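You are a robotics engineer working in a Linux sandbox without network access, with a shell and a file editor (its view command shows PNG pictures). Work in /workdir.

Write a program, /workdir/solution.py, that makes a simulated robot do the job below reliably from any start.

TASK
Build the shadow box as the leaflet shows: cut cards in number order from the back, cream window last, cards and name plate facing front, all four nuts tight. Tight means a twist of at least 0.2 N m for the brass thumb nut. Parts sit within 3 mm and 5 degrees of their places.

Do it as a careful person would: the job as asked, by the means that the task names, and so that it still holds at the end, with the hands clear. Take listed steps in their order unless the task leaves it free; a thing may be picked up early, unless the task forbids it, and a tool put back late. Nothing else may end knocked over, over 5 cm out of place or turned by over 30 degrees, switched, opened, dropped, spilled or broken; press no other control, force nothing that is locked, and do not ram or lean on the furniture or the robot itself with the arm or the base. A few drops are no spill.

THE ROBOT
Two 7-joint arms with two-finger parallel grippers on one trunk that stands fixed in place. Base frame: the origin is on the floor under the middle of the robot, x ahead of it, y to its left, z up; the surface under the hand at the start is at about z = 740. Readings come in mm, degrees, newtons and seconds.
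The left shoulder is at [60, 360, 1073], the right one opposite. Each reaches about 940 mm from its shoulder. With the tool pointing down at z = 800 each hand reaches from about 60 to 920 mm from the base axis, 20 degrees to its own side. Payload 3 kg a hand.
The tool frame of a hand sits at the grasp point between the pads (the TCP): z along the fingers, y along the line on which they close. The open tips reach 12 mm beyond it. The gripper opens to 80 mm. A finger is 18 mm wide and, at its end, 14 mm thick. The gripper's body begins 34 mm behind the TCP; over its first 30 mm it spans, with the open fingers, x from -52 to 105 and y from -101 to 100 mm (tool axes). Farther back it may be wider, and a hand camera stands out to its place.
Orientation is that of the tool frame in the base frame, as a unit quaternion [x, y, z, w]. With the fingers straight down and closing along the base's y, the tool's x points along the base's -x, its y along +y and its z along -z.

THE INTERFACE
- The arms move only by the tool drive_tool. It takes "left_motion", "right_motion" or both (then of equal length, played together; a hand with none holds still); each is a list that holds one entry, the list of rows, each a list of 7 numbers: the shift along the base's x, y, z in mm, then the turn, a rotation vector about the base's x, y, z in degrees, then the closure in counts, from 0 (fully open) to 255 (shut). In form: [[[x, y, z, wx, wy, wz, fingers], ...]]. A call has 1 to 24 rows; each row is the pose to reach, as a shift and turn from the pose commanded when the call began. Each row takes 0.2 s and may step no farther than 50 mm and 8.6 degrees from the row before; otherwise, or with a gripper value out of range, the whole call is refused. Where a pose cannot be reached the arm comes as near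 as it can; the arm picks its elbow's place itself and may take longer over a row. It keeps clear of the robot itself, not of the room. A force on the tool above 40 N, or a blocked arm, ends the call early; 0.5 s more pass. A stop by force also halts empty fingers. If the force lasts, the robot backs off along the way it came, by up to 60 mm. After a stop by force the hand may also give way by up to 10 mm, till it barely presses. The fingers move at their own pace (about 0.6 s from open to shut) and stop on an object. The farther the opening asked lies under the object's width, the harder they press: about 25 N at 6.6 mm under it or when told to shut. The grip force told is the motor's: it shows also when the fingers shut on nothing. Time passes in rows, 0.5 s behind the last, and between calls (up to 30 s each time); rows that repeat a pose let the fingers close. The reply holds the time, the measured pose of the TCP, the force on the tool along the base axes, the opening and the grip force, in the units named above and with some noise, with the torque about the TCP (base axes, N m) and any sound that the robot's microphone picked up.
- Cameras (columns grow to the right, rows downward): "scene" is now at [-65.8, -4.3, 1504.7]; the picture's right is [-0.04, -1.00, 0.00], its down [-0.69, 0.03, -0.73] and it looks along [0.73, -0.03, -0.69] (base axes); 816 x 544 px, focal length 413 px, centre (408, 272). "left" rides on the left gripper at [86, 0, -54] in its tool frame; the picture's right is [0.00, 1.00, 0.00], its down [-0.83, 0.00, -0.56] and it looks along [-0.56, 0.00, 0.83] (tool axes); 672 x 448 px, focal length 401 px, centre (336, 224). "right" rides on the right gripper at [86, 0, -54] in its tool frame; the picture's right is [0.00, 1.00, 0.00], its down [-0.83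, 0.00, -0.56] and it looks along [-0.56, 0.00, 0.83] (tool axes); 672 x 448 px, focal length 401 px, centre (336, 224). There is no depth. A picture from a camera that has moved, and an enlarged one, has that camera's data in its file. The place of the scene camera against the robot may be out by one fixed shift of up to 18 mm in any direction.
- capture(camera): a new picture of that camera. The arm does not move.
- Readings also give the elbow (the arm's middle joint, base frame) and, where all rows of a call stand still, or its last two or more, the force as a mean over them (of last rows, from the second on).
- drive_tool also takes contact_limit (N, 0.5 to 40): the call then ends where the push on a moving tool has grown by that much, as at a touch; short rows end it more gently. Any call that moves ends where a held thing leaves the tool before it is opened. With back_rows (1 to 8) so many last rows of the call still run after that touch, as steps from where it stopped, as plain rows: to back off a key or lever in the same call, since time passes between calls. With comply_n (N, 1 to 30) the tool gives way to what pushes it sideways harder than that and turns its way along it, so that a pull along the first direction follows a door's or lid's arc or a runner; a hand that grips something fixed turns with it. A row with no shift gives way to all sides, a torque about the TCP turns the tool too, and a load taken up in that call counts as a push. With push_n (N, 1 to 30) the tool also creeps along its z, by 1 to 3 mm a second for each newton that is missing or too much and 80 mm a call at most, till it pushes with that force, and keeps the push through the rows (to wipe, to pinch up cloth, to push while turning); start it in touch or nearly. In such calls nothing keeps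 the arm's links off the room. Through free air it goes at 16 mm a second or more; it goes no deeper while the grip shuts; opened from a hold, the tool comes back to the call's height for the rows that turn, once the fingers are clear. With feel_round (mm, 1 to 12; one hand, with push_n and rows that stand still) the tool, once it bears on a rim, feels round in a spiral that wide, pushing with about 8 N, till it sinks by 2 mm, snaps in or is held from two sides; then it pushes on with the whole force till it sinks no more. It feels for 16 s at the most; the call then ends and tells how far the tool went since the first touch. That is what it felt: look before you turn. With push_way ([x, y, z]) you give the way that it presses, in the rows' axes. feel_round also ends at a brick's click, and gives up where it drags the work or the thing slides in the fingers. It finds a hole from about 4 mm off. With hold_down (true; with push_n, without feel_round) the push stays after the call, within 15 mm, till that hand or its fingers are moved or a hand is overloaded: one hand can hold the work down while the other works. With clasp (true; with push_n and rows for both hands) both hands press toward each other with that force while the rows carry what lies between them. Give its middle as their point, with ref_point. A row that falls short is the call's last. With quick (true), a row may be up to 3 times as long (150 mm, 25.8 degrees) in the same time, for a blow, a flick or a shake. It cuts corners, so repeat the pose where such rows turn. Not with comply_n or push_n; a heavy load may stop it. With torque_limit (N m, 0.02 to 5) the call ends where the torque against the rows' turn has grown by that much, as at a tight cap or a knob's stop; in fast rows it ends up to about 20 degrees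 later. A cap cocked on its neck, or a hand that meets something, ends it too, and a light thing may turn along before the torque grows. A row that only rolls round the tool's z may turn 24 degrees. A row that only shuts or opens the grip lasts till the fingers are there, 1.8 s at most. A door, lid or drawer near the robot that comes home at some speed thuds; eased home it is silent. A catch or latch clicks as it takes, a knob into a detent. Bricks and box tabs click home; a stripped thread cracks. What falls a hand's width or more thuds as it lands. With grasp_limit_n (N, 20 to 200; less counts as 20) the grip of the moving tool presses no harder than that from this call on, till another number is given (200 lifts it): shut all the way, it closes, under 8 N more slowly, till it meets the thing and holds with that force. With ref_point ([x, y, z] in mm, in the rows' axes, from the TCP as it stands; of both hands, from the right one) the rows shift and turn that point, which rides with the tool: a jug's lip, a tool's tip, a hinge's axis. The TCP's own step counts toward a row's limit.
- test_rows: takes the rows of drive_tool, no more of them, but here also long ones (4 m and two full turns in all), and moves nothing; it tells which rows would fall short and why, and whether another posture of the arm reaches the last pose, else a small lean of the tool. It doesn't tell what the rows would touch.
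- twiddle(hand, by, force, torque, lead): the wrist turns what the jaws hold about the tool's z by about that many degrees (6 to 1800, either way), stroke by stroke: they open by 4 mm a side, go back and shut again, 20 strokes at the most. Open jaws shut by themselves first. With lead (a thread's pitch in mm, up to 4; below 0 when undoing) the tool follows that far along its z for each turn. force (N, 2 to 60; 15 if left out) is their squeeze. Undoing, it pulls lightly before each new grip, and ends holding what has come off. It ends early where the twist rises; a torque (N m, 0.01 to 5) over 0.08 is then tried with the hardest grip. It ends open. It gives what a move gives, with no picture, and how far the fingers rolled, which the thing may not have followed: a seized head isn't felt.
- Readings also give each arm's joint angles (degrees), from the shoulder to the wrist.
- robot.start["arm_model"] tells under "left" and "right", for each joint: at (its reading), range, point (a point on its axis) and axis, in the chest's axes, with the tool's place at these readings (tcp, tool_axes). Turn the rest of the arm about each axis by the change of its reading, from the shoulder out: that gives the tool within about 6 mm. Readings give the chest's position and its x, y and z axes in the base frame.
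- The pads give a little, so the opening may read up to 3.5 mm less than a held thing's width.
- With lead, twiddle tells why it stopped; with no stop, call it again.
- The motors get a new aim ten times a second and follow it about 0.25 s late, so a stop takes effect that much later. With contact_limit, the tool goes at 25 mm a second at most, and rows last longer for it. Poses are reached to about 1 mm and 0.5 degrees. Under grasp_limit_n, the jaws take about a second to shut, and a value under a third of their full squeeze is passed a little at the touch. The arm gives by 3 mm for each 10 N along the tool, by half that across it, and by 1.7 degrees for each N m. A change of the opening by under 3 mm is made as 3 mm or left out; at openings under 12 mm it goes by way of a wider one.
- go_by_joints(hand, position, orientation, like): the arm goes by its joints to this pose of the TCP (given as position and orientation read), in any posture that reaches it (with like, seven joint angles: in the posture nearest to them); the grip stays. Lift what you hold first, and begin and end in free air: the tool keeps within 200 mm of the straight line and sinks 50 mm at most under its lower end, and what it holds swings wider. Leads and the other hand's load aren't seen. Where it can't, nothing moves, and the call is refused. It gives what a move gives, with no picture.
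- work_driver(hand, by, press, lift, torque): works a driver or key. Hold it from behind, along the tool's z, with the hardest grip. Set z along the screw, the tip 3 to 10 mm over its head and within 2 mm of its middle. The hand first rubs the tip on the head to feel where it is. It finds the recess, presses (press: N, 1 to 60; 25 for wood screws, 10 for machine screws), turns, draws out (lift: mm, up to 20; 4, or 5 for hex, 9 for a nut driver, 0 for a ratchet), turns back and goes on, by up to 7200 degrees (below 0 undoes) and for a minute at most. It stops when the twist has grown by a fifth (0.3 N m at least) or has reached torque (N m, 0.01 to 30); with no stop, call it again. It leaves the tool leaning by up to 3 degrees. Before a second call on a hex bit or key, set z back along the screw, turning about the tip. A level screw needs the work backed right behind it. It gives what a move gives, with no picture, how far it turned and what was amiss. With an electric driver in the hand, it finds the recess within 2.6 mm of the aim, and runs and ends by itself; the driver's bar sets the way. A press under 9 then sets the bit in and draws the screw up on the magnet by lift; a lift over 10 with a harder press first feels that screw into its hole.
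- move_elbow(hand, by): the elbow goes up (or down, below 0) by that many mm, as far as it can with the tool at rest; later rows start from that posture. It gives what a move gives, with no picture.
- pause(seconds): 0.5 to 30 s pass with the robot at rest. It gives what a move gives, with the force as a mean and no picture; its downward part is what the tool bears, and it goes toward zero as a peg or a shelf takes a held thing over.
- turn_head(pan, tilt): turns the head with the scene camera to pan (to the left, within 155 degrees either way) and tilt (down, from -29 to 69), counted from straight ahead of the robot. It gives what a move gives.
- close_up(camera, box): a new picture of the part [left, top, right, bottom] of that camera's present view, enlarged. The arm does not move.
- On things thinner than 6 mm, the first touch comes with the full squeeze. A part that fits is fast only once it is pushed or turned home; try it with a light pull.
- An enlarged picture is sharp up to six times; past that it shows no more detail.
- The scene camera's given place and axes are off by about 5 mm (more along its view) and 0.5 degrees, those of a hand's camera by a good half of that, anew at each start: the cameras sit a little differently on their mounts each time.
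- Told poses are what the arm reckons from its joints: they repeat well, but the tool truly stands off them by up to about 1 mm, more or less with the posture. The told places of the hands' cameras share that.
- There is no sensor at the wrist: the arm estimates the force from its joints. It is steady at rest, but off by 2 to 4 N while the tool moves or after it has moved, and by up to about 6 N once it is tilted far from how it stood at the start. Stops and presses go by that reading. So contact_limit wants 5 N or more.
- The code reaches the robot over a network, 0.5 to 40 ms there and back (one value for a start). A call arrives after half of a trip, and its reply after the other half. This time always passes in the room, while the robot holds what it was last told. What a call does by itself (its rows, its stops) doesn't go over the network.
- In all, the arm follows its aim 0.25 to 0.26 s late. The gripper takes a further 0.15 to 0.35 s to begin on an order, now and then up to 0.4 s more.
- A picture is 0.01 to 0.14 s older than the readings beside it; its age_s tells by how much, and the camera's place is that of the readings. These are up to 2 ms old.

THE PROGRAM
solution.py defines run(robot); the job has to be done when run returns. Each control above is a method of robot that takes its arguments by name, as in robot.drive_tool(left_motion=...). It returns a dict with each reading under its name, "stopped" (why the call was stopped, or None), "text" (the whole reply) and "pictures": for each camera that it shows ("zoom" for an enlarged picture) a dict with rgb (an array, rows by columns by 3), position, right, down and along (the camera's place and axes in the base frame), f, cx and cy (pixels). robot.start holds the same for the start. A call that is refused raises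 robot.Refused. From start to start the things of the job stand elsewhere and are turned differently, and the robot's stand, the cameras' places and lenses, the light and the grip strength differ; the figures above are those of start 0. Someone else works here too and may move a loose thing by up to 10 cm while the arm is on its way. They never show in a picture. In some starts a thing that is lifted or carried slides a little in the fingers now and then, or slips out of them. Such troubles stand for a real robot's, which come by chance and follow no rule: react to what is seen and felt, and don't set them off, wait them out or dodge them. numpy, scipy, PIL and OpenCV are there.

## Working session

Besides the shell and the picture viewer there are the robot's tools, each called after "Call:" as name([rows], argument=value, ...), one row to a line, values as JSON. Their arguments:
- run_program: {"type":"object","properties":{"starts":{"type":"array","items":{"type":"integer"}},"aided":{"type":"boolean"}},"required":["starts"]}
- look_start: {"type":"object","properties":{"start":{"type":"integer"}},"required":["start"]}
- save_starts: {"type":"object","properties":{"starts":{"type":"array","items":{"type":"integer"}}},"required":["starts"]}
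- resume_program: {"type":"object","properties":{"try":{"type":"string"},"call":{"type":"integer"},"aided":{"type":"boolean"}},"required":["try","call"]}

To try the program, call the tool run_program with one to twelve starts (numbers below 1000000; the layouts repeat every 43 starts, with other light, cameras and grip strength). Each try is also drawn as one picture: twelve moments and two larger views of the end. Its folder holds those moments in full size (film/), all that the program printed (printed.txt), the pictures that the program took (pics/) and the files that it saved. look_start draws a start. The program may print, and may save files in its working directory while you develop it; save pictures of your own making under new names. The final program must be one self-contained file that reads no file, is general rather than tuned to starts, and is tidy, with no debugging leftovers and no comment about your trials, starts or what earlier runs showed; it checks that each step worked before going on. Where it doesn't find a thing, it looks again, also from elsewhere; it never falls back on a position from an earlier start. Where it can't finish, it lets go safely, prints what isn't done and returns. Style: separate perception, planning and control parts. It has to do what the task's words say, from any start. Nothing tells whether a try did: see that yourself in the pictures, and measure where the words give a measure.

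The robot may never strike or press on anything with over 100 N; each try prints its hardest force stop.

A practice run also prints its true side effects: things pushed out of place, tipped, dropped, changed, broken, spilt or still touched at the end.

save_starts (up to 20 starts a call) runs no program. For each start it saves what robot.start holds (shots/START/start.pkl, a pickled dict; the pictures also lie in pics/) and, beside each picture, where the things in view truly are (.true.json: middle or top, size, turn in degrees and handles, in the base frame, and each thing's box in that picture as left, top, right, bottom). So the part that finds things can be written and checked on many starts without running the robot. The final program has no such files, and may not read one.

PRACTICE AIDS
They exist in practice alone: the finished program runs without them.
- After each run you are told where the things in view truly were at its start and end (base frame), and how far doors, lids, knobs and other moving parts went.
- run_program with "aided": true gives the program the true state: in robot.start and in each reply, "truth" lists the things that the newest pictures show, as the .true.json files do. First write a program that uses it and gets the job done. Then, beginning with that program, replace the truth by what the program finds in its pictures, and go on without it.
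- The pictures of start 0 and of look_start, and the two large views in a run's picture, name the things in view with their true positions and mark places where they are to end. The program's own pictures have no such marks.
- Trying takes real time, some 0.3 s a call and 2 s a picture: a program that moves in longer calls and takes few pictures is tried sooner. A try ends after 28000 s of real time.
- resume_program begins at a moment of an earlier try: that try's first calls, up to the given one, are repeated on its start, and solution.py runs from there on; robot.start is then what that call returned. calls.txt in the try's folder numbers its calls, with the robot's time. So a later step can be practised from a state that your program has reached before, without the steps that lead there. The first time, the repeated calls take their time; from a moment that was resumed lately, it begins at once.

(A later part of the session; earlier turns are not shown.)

```bash
cd /workdir; cat runs/037_start31/printed.txt | head -150; for s in 33 21 1; do echo == $s; grep -E "SETBACK|POSTURE|STOPPED" runs/037_start$s/printed.txt; done
```

```text
[0 t=0] ===== survey
[11 t=17] POSTURE drive_tool left [9.5, 37.7, 34.9, 81.5, -22.1, 67.7, 117.2] [296.0, 273.1, 1280.9] [639.3, -52.9, 999.8]
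[28 t=51] measure ['0008_scene', '0009_scene', '0010_scene', '0012_left', '0014_left', '0016_left', '0018_left', '0021_right', '0023_right', '0025_right', '0027_right'] sway [0.1  0.51 0.23] [-0.12 -0.77  0.66]
       base 0.77 [ 0.01 -0.24  0.    0.    0.    0.05]
       rack 0.71 [-0.16 -0.57  0.    0.    0.    0.04]
       tray 0.88 [ 0.14 -0.18  0.    0.    0.    0.07]
       left side 0.64 [-0.83 -0.12  0.36 -0.03  0.12  0.1 ]
       right side 0.99 [-0.19  0.3   0.41  0.08  0.03  0.07]
       blue card 1 0.73 [ 0.07 -0.39 -0.01 -0.01 -0.73  0.09]
       yellow card 2 0.65 [ 0.26 -0.18 -0.47  0.05  0.53  0.24]
       purple card 3 0.66 [-1.87 -0.48  0.05 -0.04  1.03 -0.28]
       teal card 4 0.79 [ 0.03 -0.45 -0.06 -0.   -0.61  0.08]
       beige card 5 0.66 [ 0.04 -0.7   0.48  0.   -0.18  0.1 ]
       brown card 6 0.63 [ 0.03 -0.64  0.04 -0.02 -0.61  0.14]
       red card 7 0.56 [ 0.52 -0.23 -0.38  0.03  0.28  0.12]
       white card 8 0.61 [ 0.16 -0.1   0.33  0.01 -0.3  -0.02]
       pink card 9 0.77 [ 0.07  0.17 -0.05  0.02 -0.58 -0.1 ]
       green card 10 0.57 [ 0.27 -0.33 -0.55 -0.04  0.18  0.15]
       cream window 0.69 [ 0.22 -0.07  0.1   0.03 -0.23 -0.08]
       name plate 0.89 [ 0.05 -0.22 -0.09 -0.    1.64  0.01]
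       top plate 0.78 [ 0.09 -0.22  0.09 -0.08  0.04  0.03]
       nut 1 0.81 [-0.05 -0.26 -0.09 -0.03  0.16 -0.  ]
       nut 2 0.84 [ 0.04 -0.29 -0.12 -0.01  0.1  -0.  ]
       nut 3 0.88 [ 0.08 -0.33 -0.11  0.01  0.14 -0.  ]
       nut 4 0.9 [ 0.14 -0.4  -0.12 -0.01  0.15 -0.  ]
      pads [np.float64(0.99), np.float64(0.98), np.float64(0.99), np.float64(0.98), np.float64(0.99), np.float64(0.99), np.float64(1.0), np.float64(0.98)] sways [-3.75  0.07 -2.35] [-0.78  0.39  0.04] [-1.66  0.41 -1.96] [-1.83 -0.37 -1.32] [ 0.2   0.11 -0.75] [ 0.93  0.32 -0.17] [0.84 0.78 0.42] [-0.17  0.89  0.03]
[28 t=51] calibrate 0.4345464421510049 24.1s
       left [-3.88  0.42 -6.06  0.38 -1.09  0.01]
       right [-2.08  0.99  5.08  0.19 -0.11  0.17]
       scene [-1.47  7.58 -0.53  0.19  0.41 -0.32]
       base [ 764.91 -199.38  740.      0.      0.     -2.28]
       rack [768.38  87.15 740.     0.     0.    -0.28]
       tray [ 812.6  -437.45  740.      0.      0.     -0.2 ]
       ['red', 'yellow', 'green', 'beige', 'white', 'purple', 'cream', 'brown', 'blue', 'pink', 'teal']
Trying again: the cameras do not agree on where the kit is.
[28 t=51] SETBACK the cameras do not agree on where the kit is
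[57 t=113] measure ['0037_scene', '0038_scene', '0039_scene', '0041_left', '0043_left', '0045_left', '0047_left', '0050_right', '0052_right', '0054_right', '0056_right'] sway [-0.05  0.56  0.4 ] [-0.07 -0.93  0.12]
       base 0.75 [-0.25 -0.08  0.    0.    0.    0.09]
       rack 0.74 [-0.08 -0.45  0.    0.    0.    0.08]
       tray 0.88 [0.12 0.01 0.   0.   0.   0.11]
       left side 0.59 [-0.16 -0.1   0.91 -0.01  0.07  0.02]
       right side 0.99 [-0.32  0.19  0.32  0.01  0.03  0.13]
       blue card 1 0.69 [ 0.01 -0.18 -0.06 -0.   -0.93 -0.01]
       yellow card 2 0.64 [ 0.22 -0.14 -0.78  0.05  0.49  0.3 ]
       purple card 3 0.59 [-0.32 -0.17 -0.13 -0.    0.09 -0.  ]
       teal card 4 0.73 [-0.04  0.09 -0.06  0.03 -0.7  -0.09]
       beige card 5 0.66 [ 0.05 -0.16  0.21  0.04 -0.22  0.13]
       brown card 6 0.85 [-0.05 -0.3   0.    0.01 -2.76  0.06]
       red card 7 0.6 [-0.48 -0.35 -0.11 -0.07  0.34 -0.26]
       white card 8 0.62 [-0.23 -0.14  0.06  0.03 -0.13  0.03]
       pink card 9 0.68 [-0.09  0.29 -0.05 -0.02  0.96  0.04]
       green card 10 0.62 [-0.1  -0.17 -0.79 -0.01  0.36  0.23]
       cream window 0.7 [ 0.83 -0.01  0.08  0.06 -0.9  -0.02]
       name plate 0.91 [-0.07 -0.17 -0.01 -0.    1.86  0.02]
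       top plate 0.78 [ 0.02 -0.03  0.19 -0.01 -0.    0.08]
       nut 1 0.78 [-0.13 -0.23 -0.   -0.05  0.17 -0.  ]
       nut 2 0.86 [-0.04 -0.2  -0.06 -0.01  0.15 -0.  ]
       nut 3 0.88 [ 0.07 -0.24 -0.08  0.02  0.16 -0.  ]
       nut 4 0.9 [ 0.15 -0.32 -0.09  0.01  0.17 -0.  ]
      pads [np.float64(1.0), np.float64(0.98), np.float64(0.99), np.float64(0.99), np.float64(1.0), np.float64(0.99), np.float64(1.0), np.float64(0.99)] sways [-3.52 -0.22 -2.28] [-0.33 -0.01  0.11] [-1.22  0.84 -0.82] [-1.59 -0.5  -1.69] [ 0.27  0.1  -0.63] [ 0.88  0.46 -0.23] [0.73 0.54 0.34] [-0.04  0.85  0.29]
[57 t=113] calibrate 0.44143167028199565 19.5s
       left [-3.68  0.05 -5.71  0.25 -1.2   0.05]
       right [-2.02  0.85  4.97  0.17 -0.13  0.16]
       scene [-1.6   7.4  -1.71  0.17  0.41 -0.25]
       base [ 764.89 -199.12  740.      0.      0.     -2.31]
       rack [768.35  87.46 740.     0.     0.    -0.29]
       tray [ 812.49 -437.2   740.      0.      0.     -0.24]
       ['red', 'yellow', 'green', 'beige', 'white', 'purple', 'cream', 'brown', 'blue', 'pink', 'teal']
Trying again: the cameras do not agree on where the kit is.
[57 t=113] SETBACK the cameras do not agree on where the kit is
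[78 t=167] drive_tool ['right hand out of reach, approached as far as the arm can: row 19 (row 19: the arm is stretched; short by 32.0 mm and 3.0 degrees)']
Trying again: the right hand fell short.
[78 t=167] SETBACK the right hand fell short
[100 t=206] drive_tool ['right hand out of reach, approached as far as the arm can: row 19 (row 19: the arm is stretched; short by 32.0 mm and 3.0 degrees)']
Trying again: the right hand fell short.
[100 t=206] SETBACK the right hand fell short
[130 t=258] measure ['0110_scene', '0111_scene', '0112_scene', '0114_left', '0116_left', '0118_left', '0120_left', '0123_right', '0125_right', '0127_right', '0129_right'] sway [-0.16  0.45  0.38] [ 0.08 -0.88 -0.  ]
       base 0.75 [-0.11 -0.1   0.    0.    0.    0.07]
       rack 0.7 [ 0.22 -0.41  0.    0.    0.    0.1 ]
       tray 0.89 [ 0.11 -0.02  0.    0.    0.    0.09]
       left side 0.58 [ 0.48 -0.32  0.55 -0.14  0.12 -0.03]
       right side 0.98 [-0.22  0.13  0.38 -0.01  0.02  0.1 ]
       blue card 1 0.68 [-0.05 -0.07  0.01  0.02 -0.81 -0.01]
       yellow card 2 0.59 [ 0.84 -0.09 -0.06  0.09 -0.47  0.25]
       purple card 3 0.58 [ 0.22 -0.1  -0.14  0.02 -0.11  0.02]
       teal card 4 0.76 [-0.08  0.13 -0.09 -0.   -0.51  0.01]
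       beige card 5 0.69 [-0.85  0.    0.07  0.01  0.56  0.12]
       brown card 6 0.75 [-0.07 -0.27 -0.07  0.04 -3.04 -0.04]
       red card 7 0.62 [-0.9  -0.25  0.08  0.04  0.49  0.02]
       white card 8 0.73 [ 0.55 -0.15  0.01  0.01 -0.34  0.07]
       pink card 9 0.7 [ 0.03 -0.91 -0.01  0.02 -0.69 -0.08]
       green card 10 0.64 [-0.38 -0.12 -1.02 -0.03  0.78  0.07]
       cream window 0.64 [ 0.18  0.22 -0.12 -0.01  3.88  0.03]
       name plate 0.89 [-0.06 -0.17 -0.    0.    1.8   0.02]
       top plate 0.8 [ 0.03 -0.07  0.19 -0.06  0.06  0.05]
       nut 1 0.8 [-0.14 -0.15  0.05 -0.02  0.13 -0.  ]
       nut 2 0.86 [-0.02 -0.19 -0.04  0.03  0.11 -0.  ]
       nut 3 0.88 [ 0.03 -0.23 -0.02  0.01  0.15 -0.  ]
       nut 4 0.88 [ 0.09 -0.25 -0.06  0.04  0.15  0.  ]
      pads [np.float64(1.0), np.float64(0.99), np.float64(0.99), np.float64(0.99), np.float64(1.0), np.float64(0.99), np.float64(1.0), np.float64(0.99)] sways [-3.76 -0.23 -2.84] [-1.04 -0.5   0.41] [-2.2   0.56  0.08] [-2.51 -1.51 -0.87] [ 1.   -0.21 -0.75] [ 1.06  0.44 -0.19] [0.44 0.5  0.72] [-0.03  0.45  0.29]
[130 t=258] calibrate 0.4141137855579869 19.8s
       left [-3.96  0.02 -5.71  0.14 -1.03  0.04]
       right [-2.36  0.97  5.07  0.18 -0.16  0.15]
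       scene [-1.52  6.99 -1.7   0.16  0.4  -0.25]
       base [ 765.37 -199.01  740.      0.      0.     -2.31]
       rack [768.9   87.66 740.     0.     0.    -0.26]
       tray [ 812.87 -437.12  740.      0.      0.     -0.24]
       ['red', 'yellow', 'green', 'beige', 'white', 'purple', 'cream', 'brown', 'blue', 'pink', 'teal']
[130 t=258] GAVE UP the cameras do not agree on where the kit is
[131 t=258] SETBACK the cameras do not agree on where the kit is
[134 t=280] SETBACK the cameras do not agree on where the kit is
== 33
[11 t=17] POSTURE drive_tool left [-0.4, 34.3, 40.9, 89.5, -24.0, 65.6, 115.9] [289.9, 307.0, 1299.2] [640.0, -4.0, 999.7]
[56 t=114] POSTURE drive_tool right [-13.2, -8.3, 46.6, 164.8, 53.3, 9.4, -57.2] [83.9, -304.2, 1394.0] [406.6, -209.5, 879.3]
[57 t=115] POSTURE drive_tool right [-13.7, -8.4, 47.0, 164.9, 52.1, 9.4, -56.2] [83.9, -304.2, 1394.0] [406.6, -209.5, 879.1]
[58 t=116] POSTURE drive_tool right [-13.7, -8.4, 47.0, 164.9, 52.1, 9.4, -56.2] [83.9, -304.2, 1394.0] [406.6, -209.5, 879.1]
[80 t=151] STOPPED drive_tool stopped in row 4 (left hand): the force on the tool changed by as much as was asked; the commanded pose now li [489.3, -55.1, 982.2] [380.2, -500.2, 1000.2]
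[81 t=152] STOPPED drive_tool stopped in row 3 (left hand): the force on the tool changed by as much as was asked; the commanded pose now li [489.1, -53.9, 981.2] [380.2, -500.2, 1000.2]
[104 t=185] STOPPED drive_tool stopped in row 3 (right hand): the force on the tool changed by as much as was asked; the commanded pose now l [379.1, 499.7, 1000.3] [487.7, -223.0, 981.3]
[118 t=212] SETBACK the right hand fell short
[369 t=582] POSTURE drive_tool right [-41.6, 42.3, 30.8, 118.8, -90.6, 11.5, 66.1] [286.0, -504.1, 1258.9] [653.0, -387.5, 783.6]
[370 t=584] POSTURE drive_tool right [-41.6, 42.3, 30.8, 118.8, -90.6, 11.5, 66.1] [286.0, -504.1, 1258.9] [653.0, -387.6, 783.7]
[371 t=585] POSTURE drive_tool right [-41.6, 42.3, 30.8, 118.8, -90.6, 11.5, 66.1] [286.0, -504.1, 1258.9] [653.0, -387.6, 783.7]
[372 t=586] POSTURE drive_tool right [-41.6, 42.3, 30.8, 118.8, -90.6, 11.5, 66.1] [286.0, -504.1, 1258.9] [653.0, -387.6, 783.7]
[376 t=593] POSTURE move_elbow right [-78.0, 49.8, 110.7, 162.8, -86.4, 57.7, 98.1] [182.1, -562.0, 1299.0] [367.0, -138.1, 936.2]
[377 t=596] POSTURE drive_tool right [-48.2, 45.3, 70.4, 153.1, -113.6, 48.8, 116.2] [280.8, -489.9, 1276.1] [397.2, -138.0, 797.0]
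[378 t=597] POSTURE drive_tool right [-48.3, 45.2, 70.4, 153.2, -113.6, 48.8, 116.2] [280.0, -490.2, 1276.0] [397.2, -138.2, 797.0]
[381 t=599] POSTURE drive_tool right [-52.3, 60.9, 71.7, 157.3, -129.9, 68.2, 118.6] [298.9, -540.0, 1204.3] [394.1, -137.2, 789.5]
[382 t=600] POSTURE drive_tool right [-53.8, 67.0, 70.3, 157.7, -133.5, 72.8, 115.9] [301.1, -557.9, 1171.1] [393.3, -138.3, 781.5]
[383 t=601] POSTURE drive_tool right [-54.4, 68.9, 70.1, 157.7, -134.3, 74.1, 114.7] [300.0, -562.9, 1160.8] [393.5, -138.1, 780.4]
[384 t=602] POSTURE drive_tool right [-54.4, 68.9, 69.9, 157.5, -134.6, 73.9, 114.7] [301.1, -563.0, 1159.9] [394.6, -138.5, 779.3]
[385 t=603] POSTURE drive_tool right [-54.4, 68.9, 69.9, 157.6, -134.5, 73.9, 114.7] [301.1, -563.0, 1159.9] [394.5, -138.5, 779.3]
[386 t=604] POSTURE drive_tool right [-59.4, 67.0, 78.8, 160.3, -126.9, 74.0, 111.6] [281.1, -573.8, 1182.0] [394.2, -138.7, 823.8]
[389 t=608] POSTURE drive_tool right [-67.0, 52.6, 95.0, 161.7, -110.3, 63.0, 110.6] [231.8, -555.2, 1270.0] [393.7, -138.5, 888.8]
[389 t=608] SETBACK the right hand fell short
[413 t=634] SETBACK the top plate is not home
[453 t=681] STOPPED drive_tool stopped in row 2 (right hand): the force on the tool changed by as much as was asked; the commanded pose now l [380.2, 500.3, 999.4] [550.3, -51.6, 900.2]
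[454 t=682] STOPPED drive_tool stopped in row 1 (right hand): the force on the tool changed by as much as was asked; the commanded pose now l [380.3, 500.3, 999.4] [550.3, -51.6, 900.1]
[476 t=722] STOPPED drive_tool stopped in row 2 (right hand): the force on the tool changed by as much as was asked; the commanded pose now l [380.3, 500.2, 999.4] [550.3, -225.8, 899.8]
[477 t=723] STOPPED drive_tool stopped in row 1 (right hand): the force on the tool changed by as much as was asked; the commanded pose now l [380.3, 500.2, 999.4] [550.3, -225.8, 899.8]
[500 t=759] STOPPED drive_tool stopped in row 2 (right hand): the force on the tool changed by as much as was asked; the commanded pose now l [380.3, 500.2, 999.4] [426.2, -51.5, 899.5]
[523 t=801] STOPPED drive_tool stopped in row 2 (right hand): the force on the tool changed by as much as was asked; the commanded pose now l [380.2, 500.2, 999.4] [426.1, -226.6, 900.0]
[524 t=802] STOPPED drive_tool stopped in row 1 (right hand): the force on the tool changed by as much as was asked; the commanded pose now l [380.3, 500.2, 999.3] [426.1, -226.6, 900.0]
== 21
[37 t=99] POSTURE drive_tool right [6.4, -1.3, 38.6, 160.0, -24.3, 7.0, 37.2] [111.2, -301.8, 1390.1] [342.2, -45.7, 879.4]
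[38 t=101] POSTURE drive_tool right [6.1, -1.0, 38.6, 159.9, -25.6, 7.0, 38.3] [113.0, -302.9, 1390.0] [342.1, -45.7, 878.6]
[39 t=102] POSTURE drive_tool right [6.3, -1.2, 38.6, 160.0, -25.0, 7.0, 37.8] [112.1, -302.0, 1390.1] [341.9, -45.6, 879.1]
[45 t=110] POSTURE drive_tool left [-85.4, 4.7, 122.2, 162.7, -34.4, 5.5, 31.1] [128.0, 335.9, 1391.9] [350.1, 78.1, 878.8]
[46 t=111] POSTURE drive_tool left [-85.4, 4.6, 122.1, 162.7, -34.3, 5.5, 31.0] [128.0, 335.9, 1391.9] [350.4, 78.0, 878.8]
[47 t=112] POSTURE drive_tool left [-85.4, 4.6, 122.1, 162.7, -34.3, 5.5, 31.1] [128.0, 335.9, 1391.9] [350.4, 78.0, 878.8]
[48 t=118] POSTURE drive_tool right [38.3, 0.2, 5.8, 158.8, 20.7, 6.8, -30.8] [120.0, -302.0, 1388.9] [384.7, -76.7, 878.9]
[49 t=120] POSTURE drive_tool right [35.8, 4.2, 4.3, 153.0, 20.9, 8.8, -34.8] [140.9, -293.9, 1381.9] [425.7, -76.6, 879.2]
[50 t=122] POSTURE drive_tool right [35.8, 4.2, 4.3, 153.0, 20.9, 8.8, -34.8] [141.9, -293.9, 1381.8] [425.6, -76.6, 879.3]
[51 t=123] POSTURE drive_tool right [35.8, 4.2, 4.3, 153.0, 20.9, 8.8, -34.8] [141.9, -293.9, 1381.8] [425.7, -76.6, 879.2]
[70 t=148] STOPPED drive_tool stopped in row 4 (left hand): the force on the tool changed by as much as was asked; the commanded pose now li [489.5, 94.7, 980.2] [380.0, -500.0, 999.6]
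[93 t=178] STOPPED drive_tool stopped in row 4 (right hand): the force on the tool changed by as much as was asked; the commanded pose now l [379.9, 499.6, 1000.0] [489.3, -72.1, 980.2]
[147 t=254] STOPPED drive_tool stopped in row 5 (left hand): the force on the tool changed by as much as was asked; the commanded pose now li [666.6, 234.8, 875.1] [380.2, -500.2, 1000.7]
[148 t=256] STOPPED drive_tool stopped in row 3 (left hand): the force on the tool changed by as much as was asked; the commanded pose now li [667.2, 235.3, 874.9] [380.2, -500.2, 1000.7]
[150 t=258] STOPPED drive_tool stopped in row 2 (left hand): the force on the tool changed by as much as was asked; the commanded pose now li [675.4, 236.2, 875.4] [380.2, -500.2, 1000.7]
[152 t=260] SETBACK the fingers met something at the purple card 3
[346 t=532] POSTURE drive_tool right [-10.4, 21.3, 15.3, 135.8, -95.3, 6.3, 96.4] [250.1, -373.2, 1337.9] [551.5, -238.8, 828.2]
[349 t=533] POSTURE drive_tool right [-10.4, 25.4, 15.5, 132.9, -103.7, 7.4, 104.3] [267.9, -376.2, 1324.1] [552.4, -238.4, 805.4]
[350 t=535] POSTURE drive_tool right [-11.2, 29.3, 16.6, 130.5, -110.3, 9.0, 110.2] [283.9, -380.0, 1310.0] [552.6, -238.3, 783.6]
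[351 t=536] POSTURE drive_tool right [-11.2, 29.3, 16.6, 130.6, -110.3, 9.0, 110.2] [283.9, -380.0, 1310.0] [552.5, -238.3, 783.6]
[352 t=537] POSTURE drive_tool right [-11.2, 29.3, 16.6, 130.6, -110.3, 9.0, 110.2] [283.9, -380.0, 1310.0] [552.5, -238.3, 783.6]
[353 t=538] POSTURE drive_tool right [-11.2, 29.3, 16.6, 130.6, -110.3, 9.0, 110.2] [283.9, -380.0, 1310.0] [552.5, -238.3, 783.6]
[354 t=540] POSTURE drive_tool right [-10.4, 25.2, 15.6, 133.1, -102.8, 7.4, 103.5] [267.0, -376.0, 1324.8] [552.6, -237.5, 807.2]
[355 t=542] POSTURE drive_tool right [-12.3, -5.3, 24.4, 155.8, -28.7, 6.5, 40.4] [111.9, -335.9, 1395.1] [512.1, -237.4, 936.5]
[357 t=547] POSTURE move_elbow right [-30.7, -60.7, 91.7, 143.6, 66.5, 42.5, 13.6] [-135.9, -148.0, 1226.1] [368.1, 11.6, 936.2]
[363 t=554] STOPPED drive_tool stopped in row 3 (right hand): the force on the tool changed by as much as was asked; the commanded pose now l [379.8, 500.1, 999.9] [394.5, 10.8, 783.9]
[365 t=555] SETBACK the name plate does not go in
[370 t=560] POSTURE move_elbow right [-27.6, -63.0, 95.4, 146.6, 68.8, 31.8, 16.9] [-155.0, -155.0, 1209.1] [366.5, 9.7, 935.9]
[384 t=576] POSTURE move_elbow right [-41.3, -8.5, 90.5, 145.7, -54.7, 20.4, 100.4] [79.1, -267.0, 1385.0] [394.8, 9.8, 935.9]
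[401 t=604] STOPPED drive_tool stopped in row 2 (right hand): it sank and bears again, or is held from two sides; the commanded pose is now t [379.8, 500.2, 999.9] [490.3, 11.4, 898.2]
[423 t=629] STOPPED drive_tool stopped in row 2 (right hand): the force on the tool changed by as much as was asked; the commanded pose now l [379.8, 500.1, 999.9] [551.1, 97.5, 899.2]
[424 t=630] STOPPED drive_tool stopped in row 1 (right hand): the force on the tool changed by as much as was asked; the commanded pose now l [379.8, 500.0, 999.9] [551.1, 97.5, 899.2]
[447 t=663] STOPPED drive_tool stopped in row 2 (right hand): the force on the tool changed by as much as was asked; the commanded pose now l [379.8, 500.1, 999.9] [551.1, -76.8, 900.2]
[448 t=664] STOPPED drive_tool stopped in row 1 (right hand): the force on the tool changed by as much as was asked; the commanded pose now l [379.8, 500.0, 999.9] [551.1, -76.8, 900.2]
[472 t=700] STOPPED drive_tool stopped in row 2 (right hand): the force on the tool changed by as much as was asked; the commanded pose now l [379.8, 500.1, 999.9] [427.0, 97.1, 899.8]
[473 t=701] STOPPED drive_tool stopped in row 1 (right hand): the force on the tool changed by as much as was asked; the commanded pose now l [379.8, 500.1, 999.9] [427.0, 97.1, 899.8]
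[496 t=735] STOPPED drive_tool stopped in row 2 (right hand): the force on the tool changed by as much as was asked; the commanded pose now l [379.9, 500.0, 999.9] [426.8, -77.5, 899.3]
[497 t=736] STOPPED drive_tool stopped in row 1 (right hand): the force on the tool changed by as much as was asked; the commanded pose now l [379.8, 500.0, 999.9] [427.1, -77.4, 899.4]
== 1
[80 t=151] STOPPED drive_tool stopped in row 4 (right hand): the force on the tool changed by as much as was asked; the commanded pose now l [380.3, 499.7, 1000.0] [489.0, -224.7, 980.7]
[81 t=152] STOPPED drive_tool stopped in row 3 (right hand): the force on the tool changed by as much as was asked; the commanded pose now l [380.3, 499.8, 999.9] [489.2, -224.6, 980.7]
[322 t=505] POSTURE drive_tool right [-16.2, 19.4, 16.7, 150.3, 20.8, -13.7, -22.7] [238.8, -387.0, 1344.9] [551.7, -388.4, 828.5]
[325 t=507] POSTURE drive_tool right [-17.3, 24.3, 17.2, 149.0, 19.2, -17.2, -22.9] [259.7, -396.9, 1328.1] [552.3, -388.4, 805.0]
[326 t=509] POSTURE drive_tool right [-17.4, 28.8, 16.9, 147.4, 18.2, -20.1, -23.0] [278.9, -403.2, 1312.2] [553.3, -388.7, 783.2]
[327 t=510] POSTURE drive_tool right [-17.3, 28.8, 16.9, 147.4, 18.3, -20.1, -23.0] [278.9, -403.2, 1312.2] [553.2, -388.8, 783.1]
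[328 t=511] POSTURE drive_tool right [-17.3, 28.8, 16.9, 147.4, 18.3, -20.1, -23.0] [278.9, -403.2, 1312.2] [553.2, -388.8, 783.1]
[329 t=512] POSTURE drive_tool right [-17.3, 28.8, 16.9, 147.4, 18.3, -20.1, -23.0] [278.9, -403.2, 1312.2] [553.2, -388.8, 783.1]
[330 t=514] POSTURE drive_tool right [-17.1, 23.9, 16.9, 149.1, 18.9, -16.8, -22.6] [258.1, -396.1, 1329.9] [552.9, -388.9, 807.3]
[331 t=516] POSTURE drive_tool right [-25.1, -7.0, 27.5, 158.7, 31.4, 4.3, -28.3] [107.0, -340.1, 1395.9] [512.8, -388.4, 935.4]
[333 t=520] POSTURE move_elbow right [-24.6, -72.9, 84.5, 163.0, 83.0, 51.5, -8.3] [-177.9, -160.8, 1174.1] [367.2, -140.2, 936.1]
[339 t=527] STOPPED drive_tool stopped in row 3 (right hand): the force on the tool changed by as much as was asked; the commanded pose now l [380.1, 500.0, 999.9] [395.3, -140.4, 785.2]
[340 t=528] STOPPED drive_tool stopped in row 1 (right hand): the force on the tool changed by as much as was asked; the commanded pose now l [380.0, 500.0, 999.9] [394.7, -140.5, 784.3]
[340 t=528] SETBACK the name plate does not go in
[345 t=533] POSTURE move_elbow right [-20.2, -73.9, 90.0, 165.6, 91.0, 42.3, -8.5] [-197.0, -178.1, 1160.1] [365.3, -140.1, 934.8]
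[351 t=540] STOPPED drive_tool stopped in row 3 (right hand): the force on the tool changed by as much as was asked; the commanded pose now l [380.0, 500.0, 999.9] [394.3, -139.2, 783.9]
[352 t=541] STOPPED drive_tool stopped in row 1 (right hand): the force on the tool changed by as much as was asked; the commanded pose now l [380.0, 500.0, 999.9] [394.7, -139.3, 783.6]
[352 t=541] SETBACK the name plate does not go in
[357 t=546] POSTURE move_elbow right [-20.1, -73.8, 90.4, 165.6, 90.3, 41.6, -7.4] [-197.2, -178.0, 1160.2] [365.4, -140.7, 934.8]
[363 t=553] STOPPED drive_tool stopped in row 3 (right hand): the force on the tool changed by as much as was asked; the commanded pose now l [380.1, 499.9, 1000.0] [396.5, -139.2, 785.4]
[364 t=554] STOPPED drive_tool stopped in row 2 (right hand): the force on the tool changed by as much as was asked; the commanded pose now l [380.1, 500.0, 999.9] [396.8, -141.0, 785.4]
[364 t=554] SETBACK the name plate does not go in
[369 t=559] POSTURE move_elbow right [-20.2, -73.9, 90.2, 165.6, 90.6, 42.0, -8.2] [-195.9, -178.0, 1160.0] [365.7, -140.6, 934.9]
[383 t=576] POSTURE move_elbow right [-16.5, -26.8, 58.3, 170.7, -11.9, -1.0, 56.3] [-19.0, -262.9, 1374.9] [392.5, -139.4, 936.3]
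[420 t=622] STOPPED drive_tool stopped in row 2 (right hand): the force on the tool changed by as much as was asked; the commanded pose now l [380.1, 500.0, 999.9] [552.0, -54.0, 899.9]
[444 t=657] STOPPED drive_tool stopped in row 2 (right hand): the force on the tool changed by as much as was asked; the commanded pose now l [380.1, 500.0, 999.9] [550.1, -229.0, 900.2]
[445 t=658] STOPPED drive_tool stopped in row 1 (right hand): the force on the tool changed by as much as was asked; the commanded pose now l [380.1, 500.0, 999.9] [550.0, -229.0, 900.2]
[468 t=693] STOPPED drive_tool stopped in row 2 (right hand): the force on the tool changed by as much as was asked; the commanded pose now l [380.1, 499.9, 999.9] [427.7, -52.4, 903.3]
[469 t=694] STOPPED drive_tool stopped in row 2 (right hand): the force on the tool changed by as much as was asked; the commanded pose now l [380.1, 499.9, 999.9] [427.4, -52.6, 899.8]
[470 t=695] STOPPED drive_tool stopped in row 1 (right hand): the force on the tool changed by as much as was asked; the commanded pose now l [380.1, 499.9, 999.9] [427.4, -52.6, 899.8]
[492 t=736] STOPPED drive_tool stopped in row 2 (right hand): the force on the tool changed by as much as was asked; the commanded pose now l [380.1, 499.9, 1000.0] [426.2, -227.5, 900.2]
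[493 t=737] STOPPED drive_tool stopped in row 1 (right hand): the force on the tool changed by as much as was asked; the commanded pose now l [380.2, 499.9, 999.9] [426.2, -227.6, 900.2]
```

```bash
cd /workdir; cat src/00_head.py src/10_geometry.py src/20_parts.py
```

```text
"""Builds the paper-cut shadow box with two arms."""

import copy
import functools
import itertools
import math
from dataclasses import dataclass

import cv2
import numpy as np
from numpy.linalg import inv, norm
from scipy.ndimage import gaussian_filter1d
from scipy.optimize import linear_sum_assignment
from scipy.spatial.transform import Rotation

# ======================================================================================
# Geometry: poses are 4 x 4 matrices, lengths are mm and angles are degrees
# ======================================================================================


def twist(x=0.0, y=0.0, z=0.0, roll=0.0, pitch=0.0, yaw=0.0):
    """The pose made of a shift and a rotation vector."""
    pose = np.eye(4)
    pose[:3, :3] = Rotation.from_rotvec([roll, pitch, yaw], degrees=True).as_matrix()
    pose[:3, 3] = x, y, z
    return pose


def untwist(pose):
    """The shift and the rotation vector of a pose."""
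    return np.r_[pose[:3, 3], Rotation.from_matrix(pose[:3, :3]).as_rotvec(degrees=True)]


def apply(pose, points):
    return np.asarray(points, float) @ pose[:3, :3].T + pose[:3, 3]


def shifted(pose, x=0.0, y=0.0, z=0.0):
    """The pose moved along the robot's axes."""
    return twist(x, y, z) @ pose


def raised(pose, height):
    """The pose lifted to at least that height."""
    return shifted(pose, z=max(0.0, height - pose[2, 3]))


def heading(pose):
    return math.degrees(math.atan2(pose[1, 0], pose[0, 0]))


def upright(pose):
    """The pose with its place and heading, but without its tilt."""
    return twist(*pose[:3, 3], yaw=heading(pose))


def wrap(angle):
    return (angle + 180.0) % 360.0 - 180.0


def gap(a, b):
    """Distance and angle between two poses."""
    step = untwist(inv(a) @ b)
    return norm(step[:3]), norm(step[3:])


def between(a, b, step=None, count=None):
    """Poses on the straight way from `a` to `b`, `step` mm apart; a degree counts as 6 mm."""
    distance, angle = gap(a, b)
    count = count or max(1, math.ceil(max(distance, 6 * angle) / step))
    whole = untwist(inv(a) @ b)
    return [a @ twist(*whole * (i + 1) / count) for i in range(count)]


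def unit(vectors):
    return vectors / np.maximum(norm(vectors, axis=-1, keepdims=True), 1e-9)


class Shape:
    """Sample points on the edges of a thing, and the solid blocks that hide what is behind."""

    def __init__(self, spacing=3.0):
        self.spacing = spacing
        self.points = np.zeros((0, 3))
        self.tangents = np.zeros((0, 3))
        self.bulges = np.zeros(0)
        self.faces = np.zeros((0, 2, 3))
        self.blocks = []

    def _add(self, points, tangents, bulge=0.0, faces=0.0):
        self.points = np.vstack([self.points, points])
        self.tangents = np.vstack([self.tangents, np.broadcast_to(tangents, points.shape)])
        self.bulges = np.r_[self.bulges, np.broadcast_to(bulge, len(points))]
        self.faces = np.vstack([self.faces, np.broadcast_to(faces, (len(points), 2, 3))])
        return self

    def line(self, a, b, bulge=0.0, faces=0.0):
        a, b = np.array(a, float), np.array(b, float)
        count = max(1, round(norm(b - a) / self.spacing))
        along = (np.arange(count) + 0.5) / count
        return self._add(a + along[:, None] * (b - a), unit(b - a), bulge, faces)

    def rim(self, a, b, outward, thickness):
        """A stretch of a thin sheet's rim in the y-z plane; it shows only as an outline."""
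        for side in (-1, 1):
            x = side * thickness / 2
            self.line((x, *a), (x, *b), faces=[(side, 0, 0), (0, *outward)])
        return self

    def path(self, *corners):
        for a, b in zip(corners, corners[1:]):
            self.line(a, b)
        return self

    def rectangle(self, xs, ys, z):
        (x0, x1), (y0, y1) = xs, ys
        return self.path((x0, y0, z), (x1, y0, z), (x1, y1, z), (x0, y1, z), (x0, y0, z))

    def ring(self, x, y, z, radius, count=16, underside=False):
        """A level circle; the rim of an underside shows only as an outline."""
        angle = np.arange(count) * 2 * np.pi / count
        cos, sin, zero = np.cos(angle), np.sin(angle), np.zeros(count)
        outward, down = np.c_[cos, sin, zero], np.c_[zero, zero, zero - 1]
        return self._add(outward * radius + (x, y, z), np.c_[-sin, cos, zero],
                         faces=np.stack([outward, down], axis=1) * underside)

    def post(self, x, y, zs, radius):
        """The two outlines of an upright cylinder, which depend on the point of view."""
        for bulge in (radius, -radius):
            self.line((x, y, zs[0]), (x, y, zs[1]), bulge)
        return self

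    def solid(self, xs, ys, zs):
        self.blocks.append((np.eye(4), np.array([xs, ys, zs], float).T))
        return self

    def slab(self, xs, ys, zs):
        """A solid block with its top and upright edges."""
        for x, y in itertools.product(xs, ys):
            self.line((x, y, zs[0]), (x, y, zs[1]))
        return self.rectangle(xs, ys, zs[1]).solid(xs, ys, zs)

    def include(self, other, pose):
        self.blocks += [(pose @ frame, bounds) for frame, bounds in other.blocks]
        turn = pose[:3, :3].T
        return self._add(apply(pose, other.points), other.tangents @ turn, other.bulges,
                         other.faces @ turn)


class Body:
    """A pose being estimated: `expected` is the guess and `slack` its spread in six axes."""

    def __init__(self, shape, pose, slack=None):
        self.shape = shape
        self.pose = self.expected = pose
        self.slack = None if slack is None else np.array(slack, float)

    def expect(self, pose, slack):
        self.pose = self.expected = pose
        self.slack = np.array(slack, float)
        return self

    def blocks(self):
        return [(self.pose @ frame, bounds) for frame, bounds in self.shape.blocks]


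# ======================================================================================
# The kit: each shape has x to the back, y to the left and its origin at the bottom
# ======================================================================================

TABLE_Z = 740.0
TABLE = Body(Shape(), twist(z=TABLE_Z))
MAT_TOP = 2.1

RODS = [(62.0, 87.0), (62.0, -87.0), (-62.0, 87.0), (-62.0, -87.0)]
BASE_TOP = 22.0
ROD_TOP = 149.0
SIDE_HEIGHT = 112.0
SIDE_MIDDLE = -3.0
GROOVES = [55.0 - 11.0 * k for k in range(11)]
CARD_THICKNESS = 1.5
CARD_FACES = (-CARD_THICKNESS / 2, CARD_THICKNESS / 2)
CARD_EDGE = 77.0
CARD_SHOULDER = 98.5
CARD_HEIGHT = 110.6
NAME_HEIGHT = 22.0
PLATE_THICKNESS = 5.0
KNOB_TOP = 28.3
NUT_HEIGHT = 12.0
NUT_RADIUS = 12.9
RACK_TOP = 26.0
POCKET = twist(-1.5, -115.0, 12.0)

# The cards from the back: name, place of the numbered tab, and colour.
CARDS = [("blue card 1", 52, (70, 115, 165)), ("yellow card 2", 0, (170, 140, 35)),
         ("purple card 3", -52, (100, 70, 145)), ("teal card 4", 26, (25, 100, 105)),
         ("beige card 5", -26, (165, 150, 120)), ("brown card 6", 52, (70, 42, 28)),
         ("red card 7", 0, (150, 40, 35)), ("white card 8", -52, (175, 170, 165)),
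         ("pink card 9", 26, (165, 85, 120)), ("green card 10", -26, (50, 115, 45)),
         ("cream window", None, (170, 160, 140))]
CARD_NAMES = [name for name, _, _ in CARDS]

# Where the parts are kept in the rack and in the tray.
RACK_SLOTS = [twist(-119.9 + 23.63 * i, 0.0, 12.0, pitch=1.8) for i in range(len(CARDS))]
RACK_SIDE = POCKET @ twist(y=-SIDE_MIDDLE)
TRAY_SIDE = twist(-48.0, -134.0, 18.0, yaw=180)
TRAY_PLATE = twist(z=30.0)
TRAY_NAME = twist(-153.5, 0.0, 18.3)
TRAY_NUTS = [twist(-103.8, y, 18.3) for y in (66.0, 20.0, -26.0, -72.0)]

# Where they go on the base.
BOX_SIDES = [twist(0.0, 87.0, BASE_TOP), twist(0.0, -87.0, BASE_TOP, yaw=180)]
BOX_CARDS = [twist(x, 0.0, BASE_TOP) for x in GROOVES]
BOX_NAME = twist(-84.0, 0.0, 14.7)
BOX_PLATE = twist(z=BASE_TOP + SIDE_HEIGHT)
BOX_NUTS = [twist(x, y, BASE_TOP + SIDE_HEIGHT + PLATE_THICKNESS) for x, y in RODS]


def pads_shape():
    """The black pads of the fully open fingers, in the tool frame."""
    shape = Shape(0.8)
    for side in (1, -1):
        shape.path((9, side * 40.3, 9.3), (9, side * 49.3, 9.3), (9, side * 49.5, -4.9),
                   (-4, side * 49, -5))
    return shape


def gripper_shape(opening):
    """Boxes round the fingers, palm, wrist and camera, in the tool frame."""
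    shape = Shape().solid((-28, 28), (-104, 104), (-105, -34))
    shape.solid((-50, 50), (-50, 50), (-280, -100)).solid((25, 110), (-20, 20), (-100, -30))
    for ys in ((opening / 2, opening / 2 + 18), (-opening / 2 - 18, -opening / 2)):
        shape.solid((-10, 10), ys, (-40, 12))
    return shape


def board_shape(xs, ys, top):
    return Shape(5).slab(xs, ys, (MAT_TOP, top)).rectangle(xs, ys, MAT_TOP)


def base_shape():
    shape = board_shape((-96, 80), (-103, 103), BASE_TOP)
    for x, y in RODS:
        shape.post(x, y, (BASE_TOP + 2, ROD_TOP - 1), 3).ring(x, y, ROD_TOP, 2, 8)
    return shape.include(Shape(3).rectangle((-87, -81), (-37, 37), BASE_TOP), np.eye(4))


def side_shape():
    top = SIDE_HEIGHT
    shape = Shape(3).solid((-75, 75), (-9, 9), (0, top)).solid((-75, 75), (-15, 0), (0, top - 8))
    shape.path((-59, -15, top), (-75, -15, top), (-75, 9, top), (75, 9, top), (75, -15, top),
               (59, -15, top))
    shape.path((-75, -15, 0), (-75, 9, 0), (75, 9, 0), (75, -15, 0))
    for x, y in itertools.product((-75, 75), (-15, 9)):
        shape.line((x, y, 0), (x, y, top))
    for x in (-62, 62):
        shape.ring(x, 0, top, 3.5)
    for x in GROOVES:
        shape.path((x - 4, -15, top), (x - 4, -9, top), (x + 4, -9, top), (x + 4, -15, top))
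    return shape


def crest_shape(tab):
    """The top edge of a card, with its tab."""
    shape, low, high = Shape(2), CARD_SHOULDER, CARD_HEIGHT
    if tab is None:
        return shape.rim((-CARD_EDGE, high), (CARD_EDGE, high), (0, 1), CARD_THICKNESS)
    shape.rim((tab - 8, high), (tab + 8, high), (0, 1), CARD_THICKNESS)
    for side in (-1, 1):
        y = tab + 11 * side
        shape.rim((y, low), (side * CARD_EDGE, low), (0, 1), CARD_THICKNESS)
        shape.rim((y, low + 1), (y, high - 2), (side, 0), CARD_THICKNESS)
    return shape.solid(CARD_FACES, (tab - 11, tab + 11), (low - 1, high))


def card_shape(tab):
    shape = crest_shape(tab)
    height = CARD_HEIGHT if tab is None else CARD_SHOULDER
    for side in (-1, 1):
        shape.rim((side * CARD_EDGE, 0), (side * CARD_EDGE, height), (side, 0), CARD_THICKNESS)
    shape.rim((-CARD_EDGE, 0), (CARD_EDGE, 0), (0, -1), CARD_THICKNESS)
    return shape.solid(CARD_FACES, (-CARD_EDGE, CARD_EDGE), (0, height))


def name_shape():
    xs, top = (-1.6, 1.6), NAME_HEIGHT
    shape = Shape(2).solid(xs, (-35, 35), (0, top)).rectangle(xs, (-35, 35), top)
    for x in xs:
        shape.path((x, -35, top), (x, -35, 2), (x, -33, 0), (x, 33, 0), (x, 35, 2), (x, 35, top))
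    return shape


def plate_shape():
    shape = Shape(6)
    for z in (0, PLATE_THICKNESS):
        shape.rectangle((-75, 75), (-96, 96), z)
    for x, y in RODS:
        shape.ring(x, y, PLATE_THICKNESS, 3.5, 12)
    shape.ring(0, 0, KNOB_TOP, 9, 32).ring(0, 0, KNOB_TOP - 2, 11, 32).post(0, 0, (16, 26), 11)
    return shape.solid((-7.5, 7.5), (-7.5, 7.5), (PLATE_THICKNESS, KNOB_TOP))


def nut_shape():
    shape = Shape(1.5).ring(0, 0, NUT_HEIGHT, 12.2, 32).ring(0, 0, NUT_HEIGHT, 3.3, 12)
    shape.ring(0, 0, 3.7, NUT_RADIUS, 32, underside=True).post(0, 0, (4, 11), NUT_RADIUS)
    return shape.solid((-8, 8), (-8, 8), (3, NUT_HEIGHT))


def rack_shape():
    shape = board_shape((-133, 130), (-137, 93.5), RACK_TOP)
    slots = Shape(12)
    for slot, wall in itertools.product(RACK_SLOTS, (-1.2, 1.2)):
        slots.line((slot[0, 3] + wall, -75, RACK_TOP), (slot[0, 3] + wall, 75, RACK_TOP))
    return shape.include(slots, np.eye(4)).rectangle((-77.4, 74.5), (-127.5, -102), RACK_TOP)


def tray_shape():
    shape = board_shape((-180, 84), (-153, 109), 18)
    for y in (-50, 50):
        shape.rectangle((-70, 70), (y - 4.8, y + 4.8), 30)
    for x, y in [seat[:2, 3] for seat in TRAY_NUTS] + [(-62, 87)]:
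        shape.post(x, y, (19, 27), 2)
    shape.slab((-160, -146), (-41, 41), (18, 26))
    return shape.solid((-129, 33), (-149, -113), (18, 30))
```

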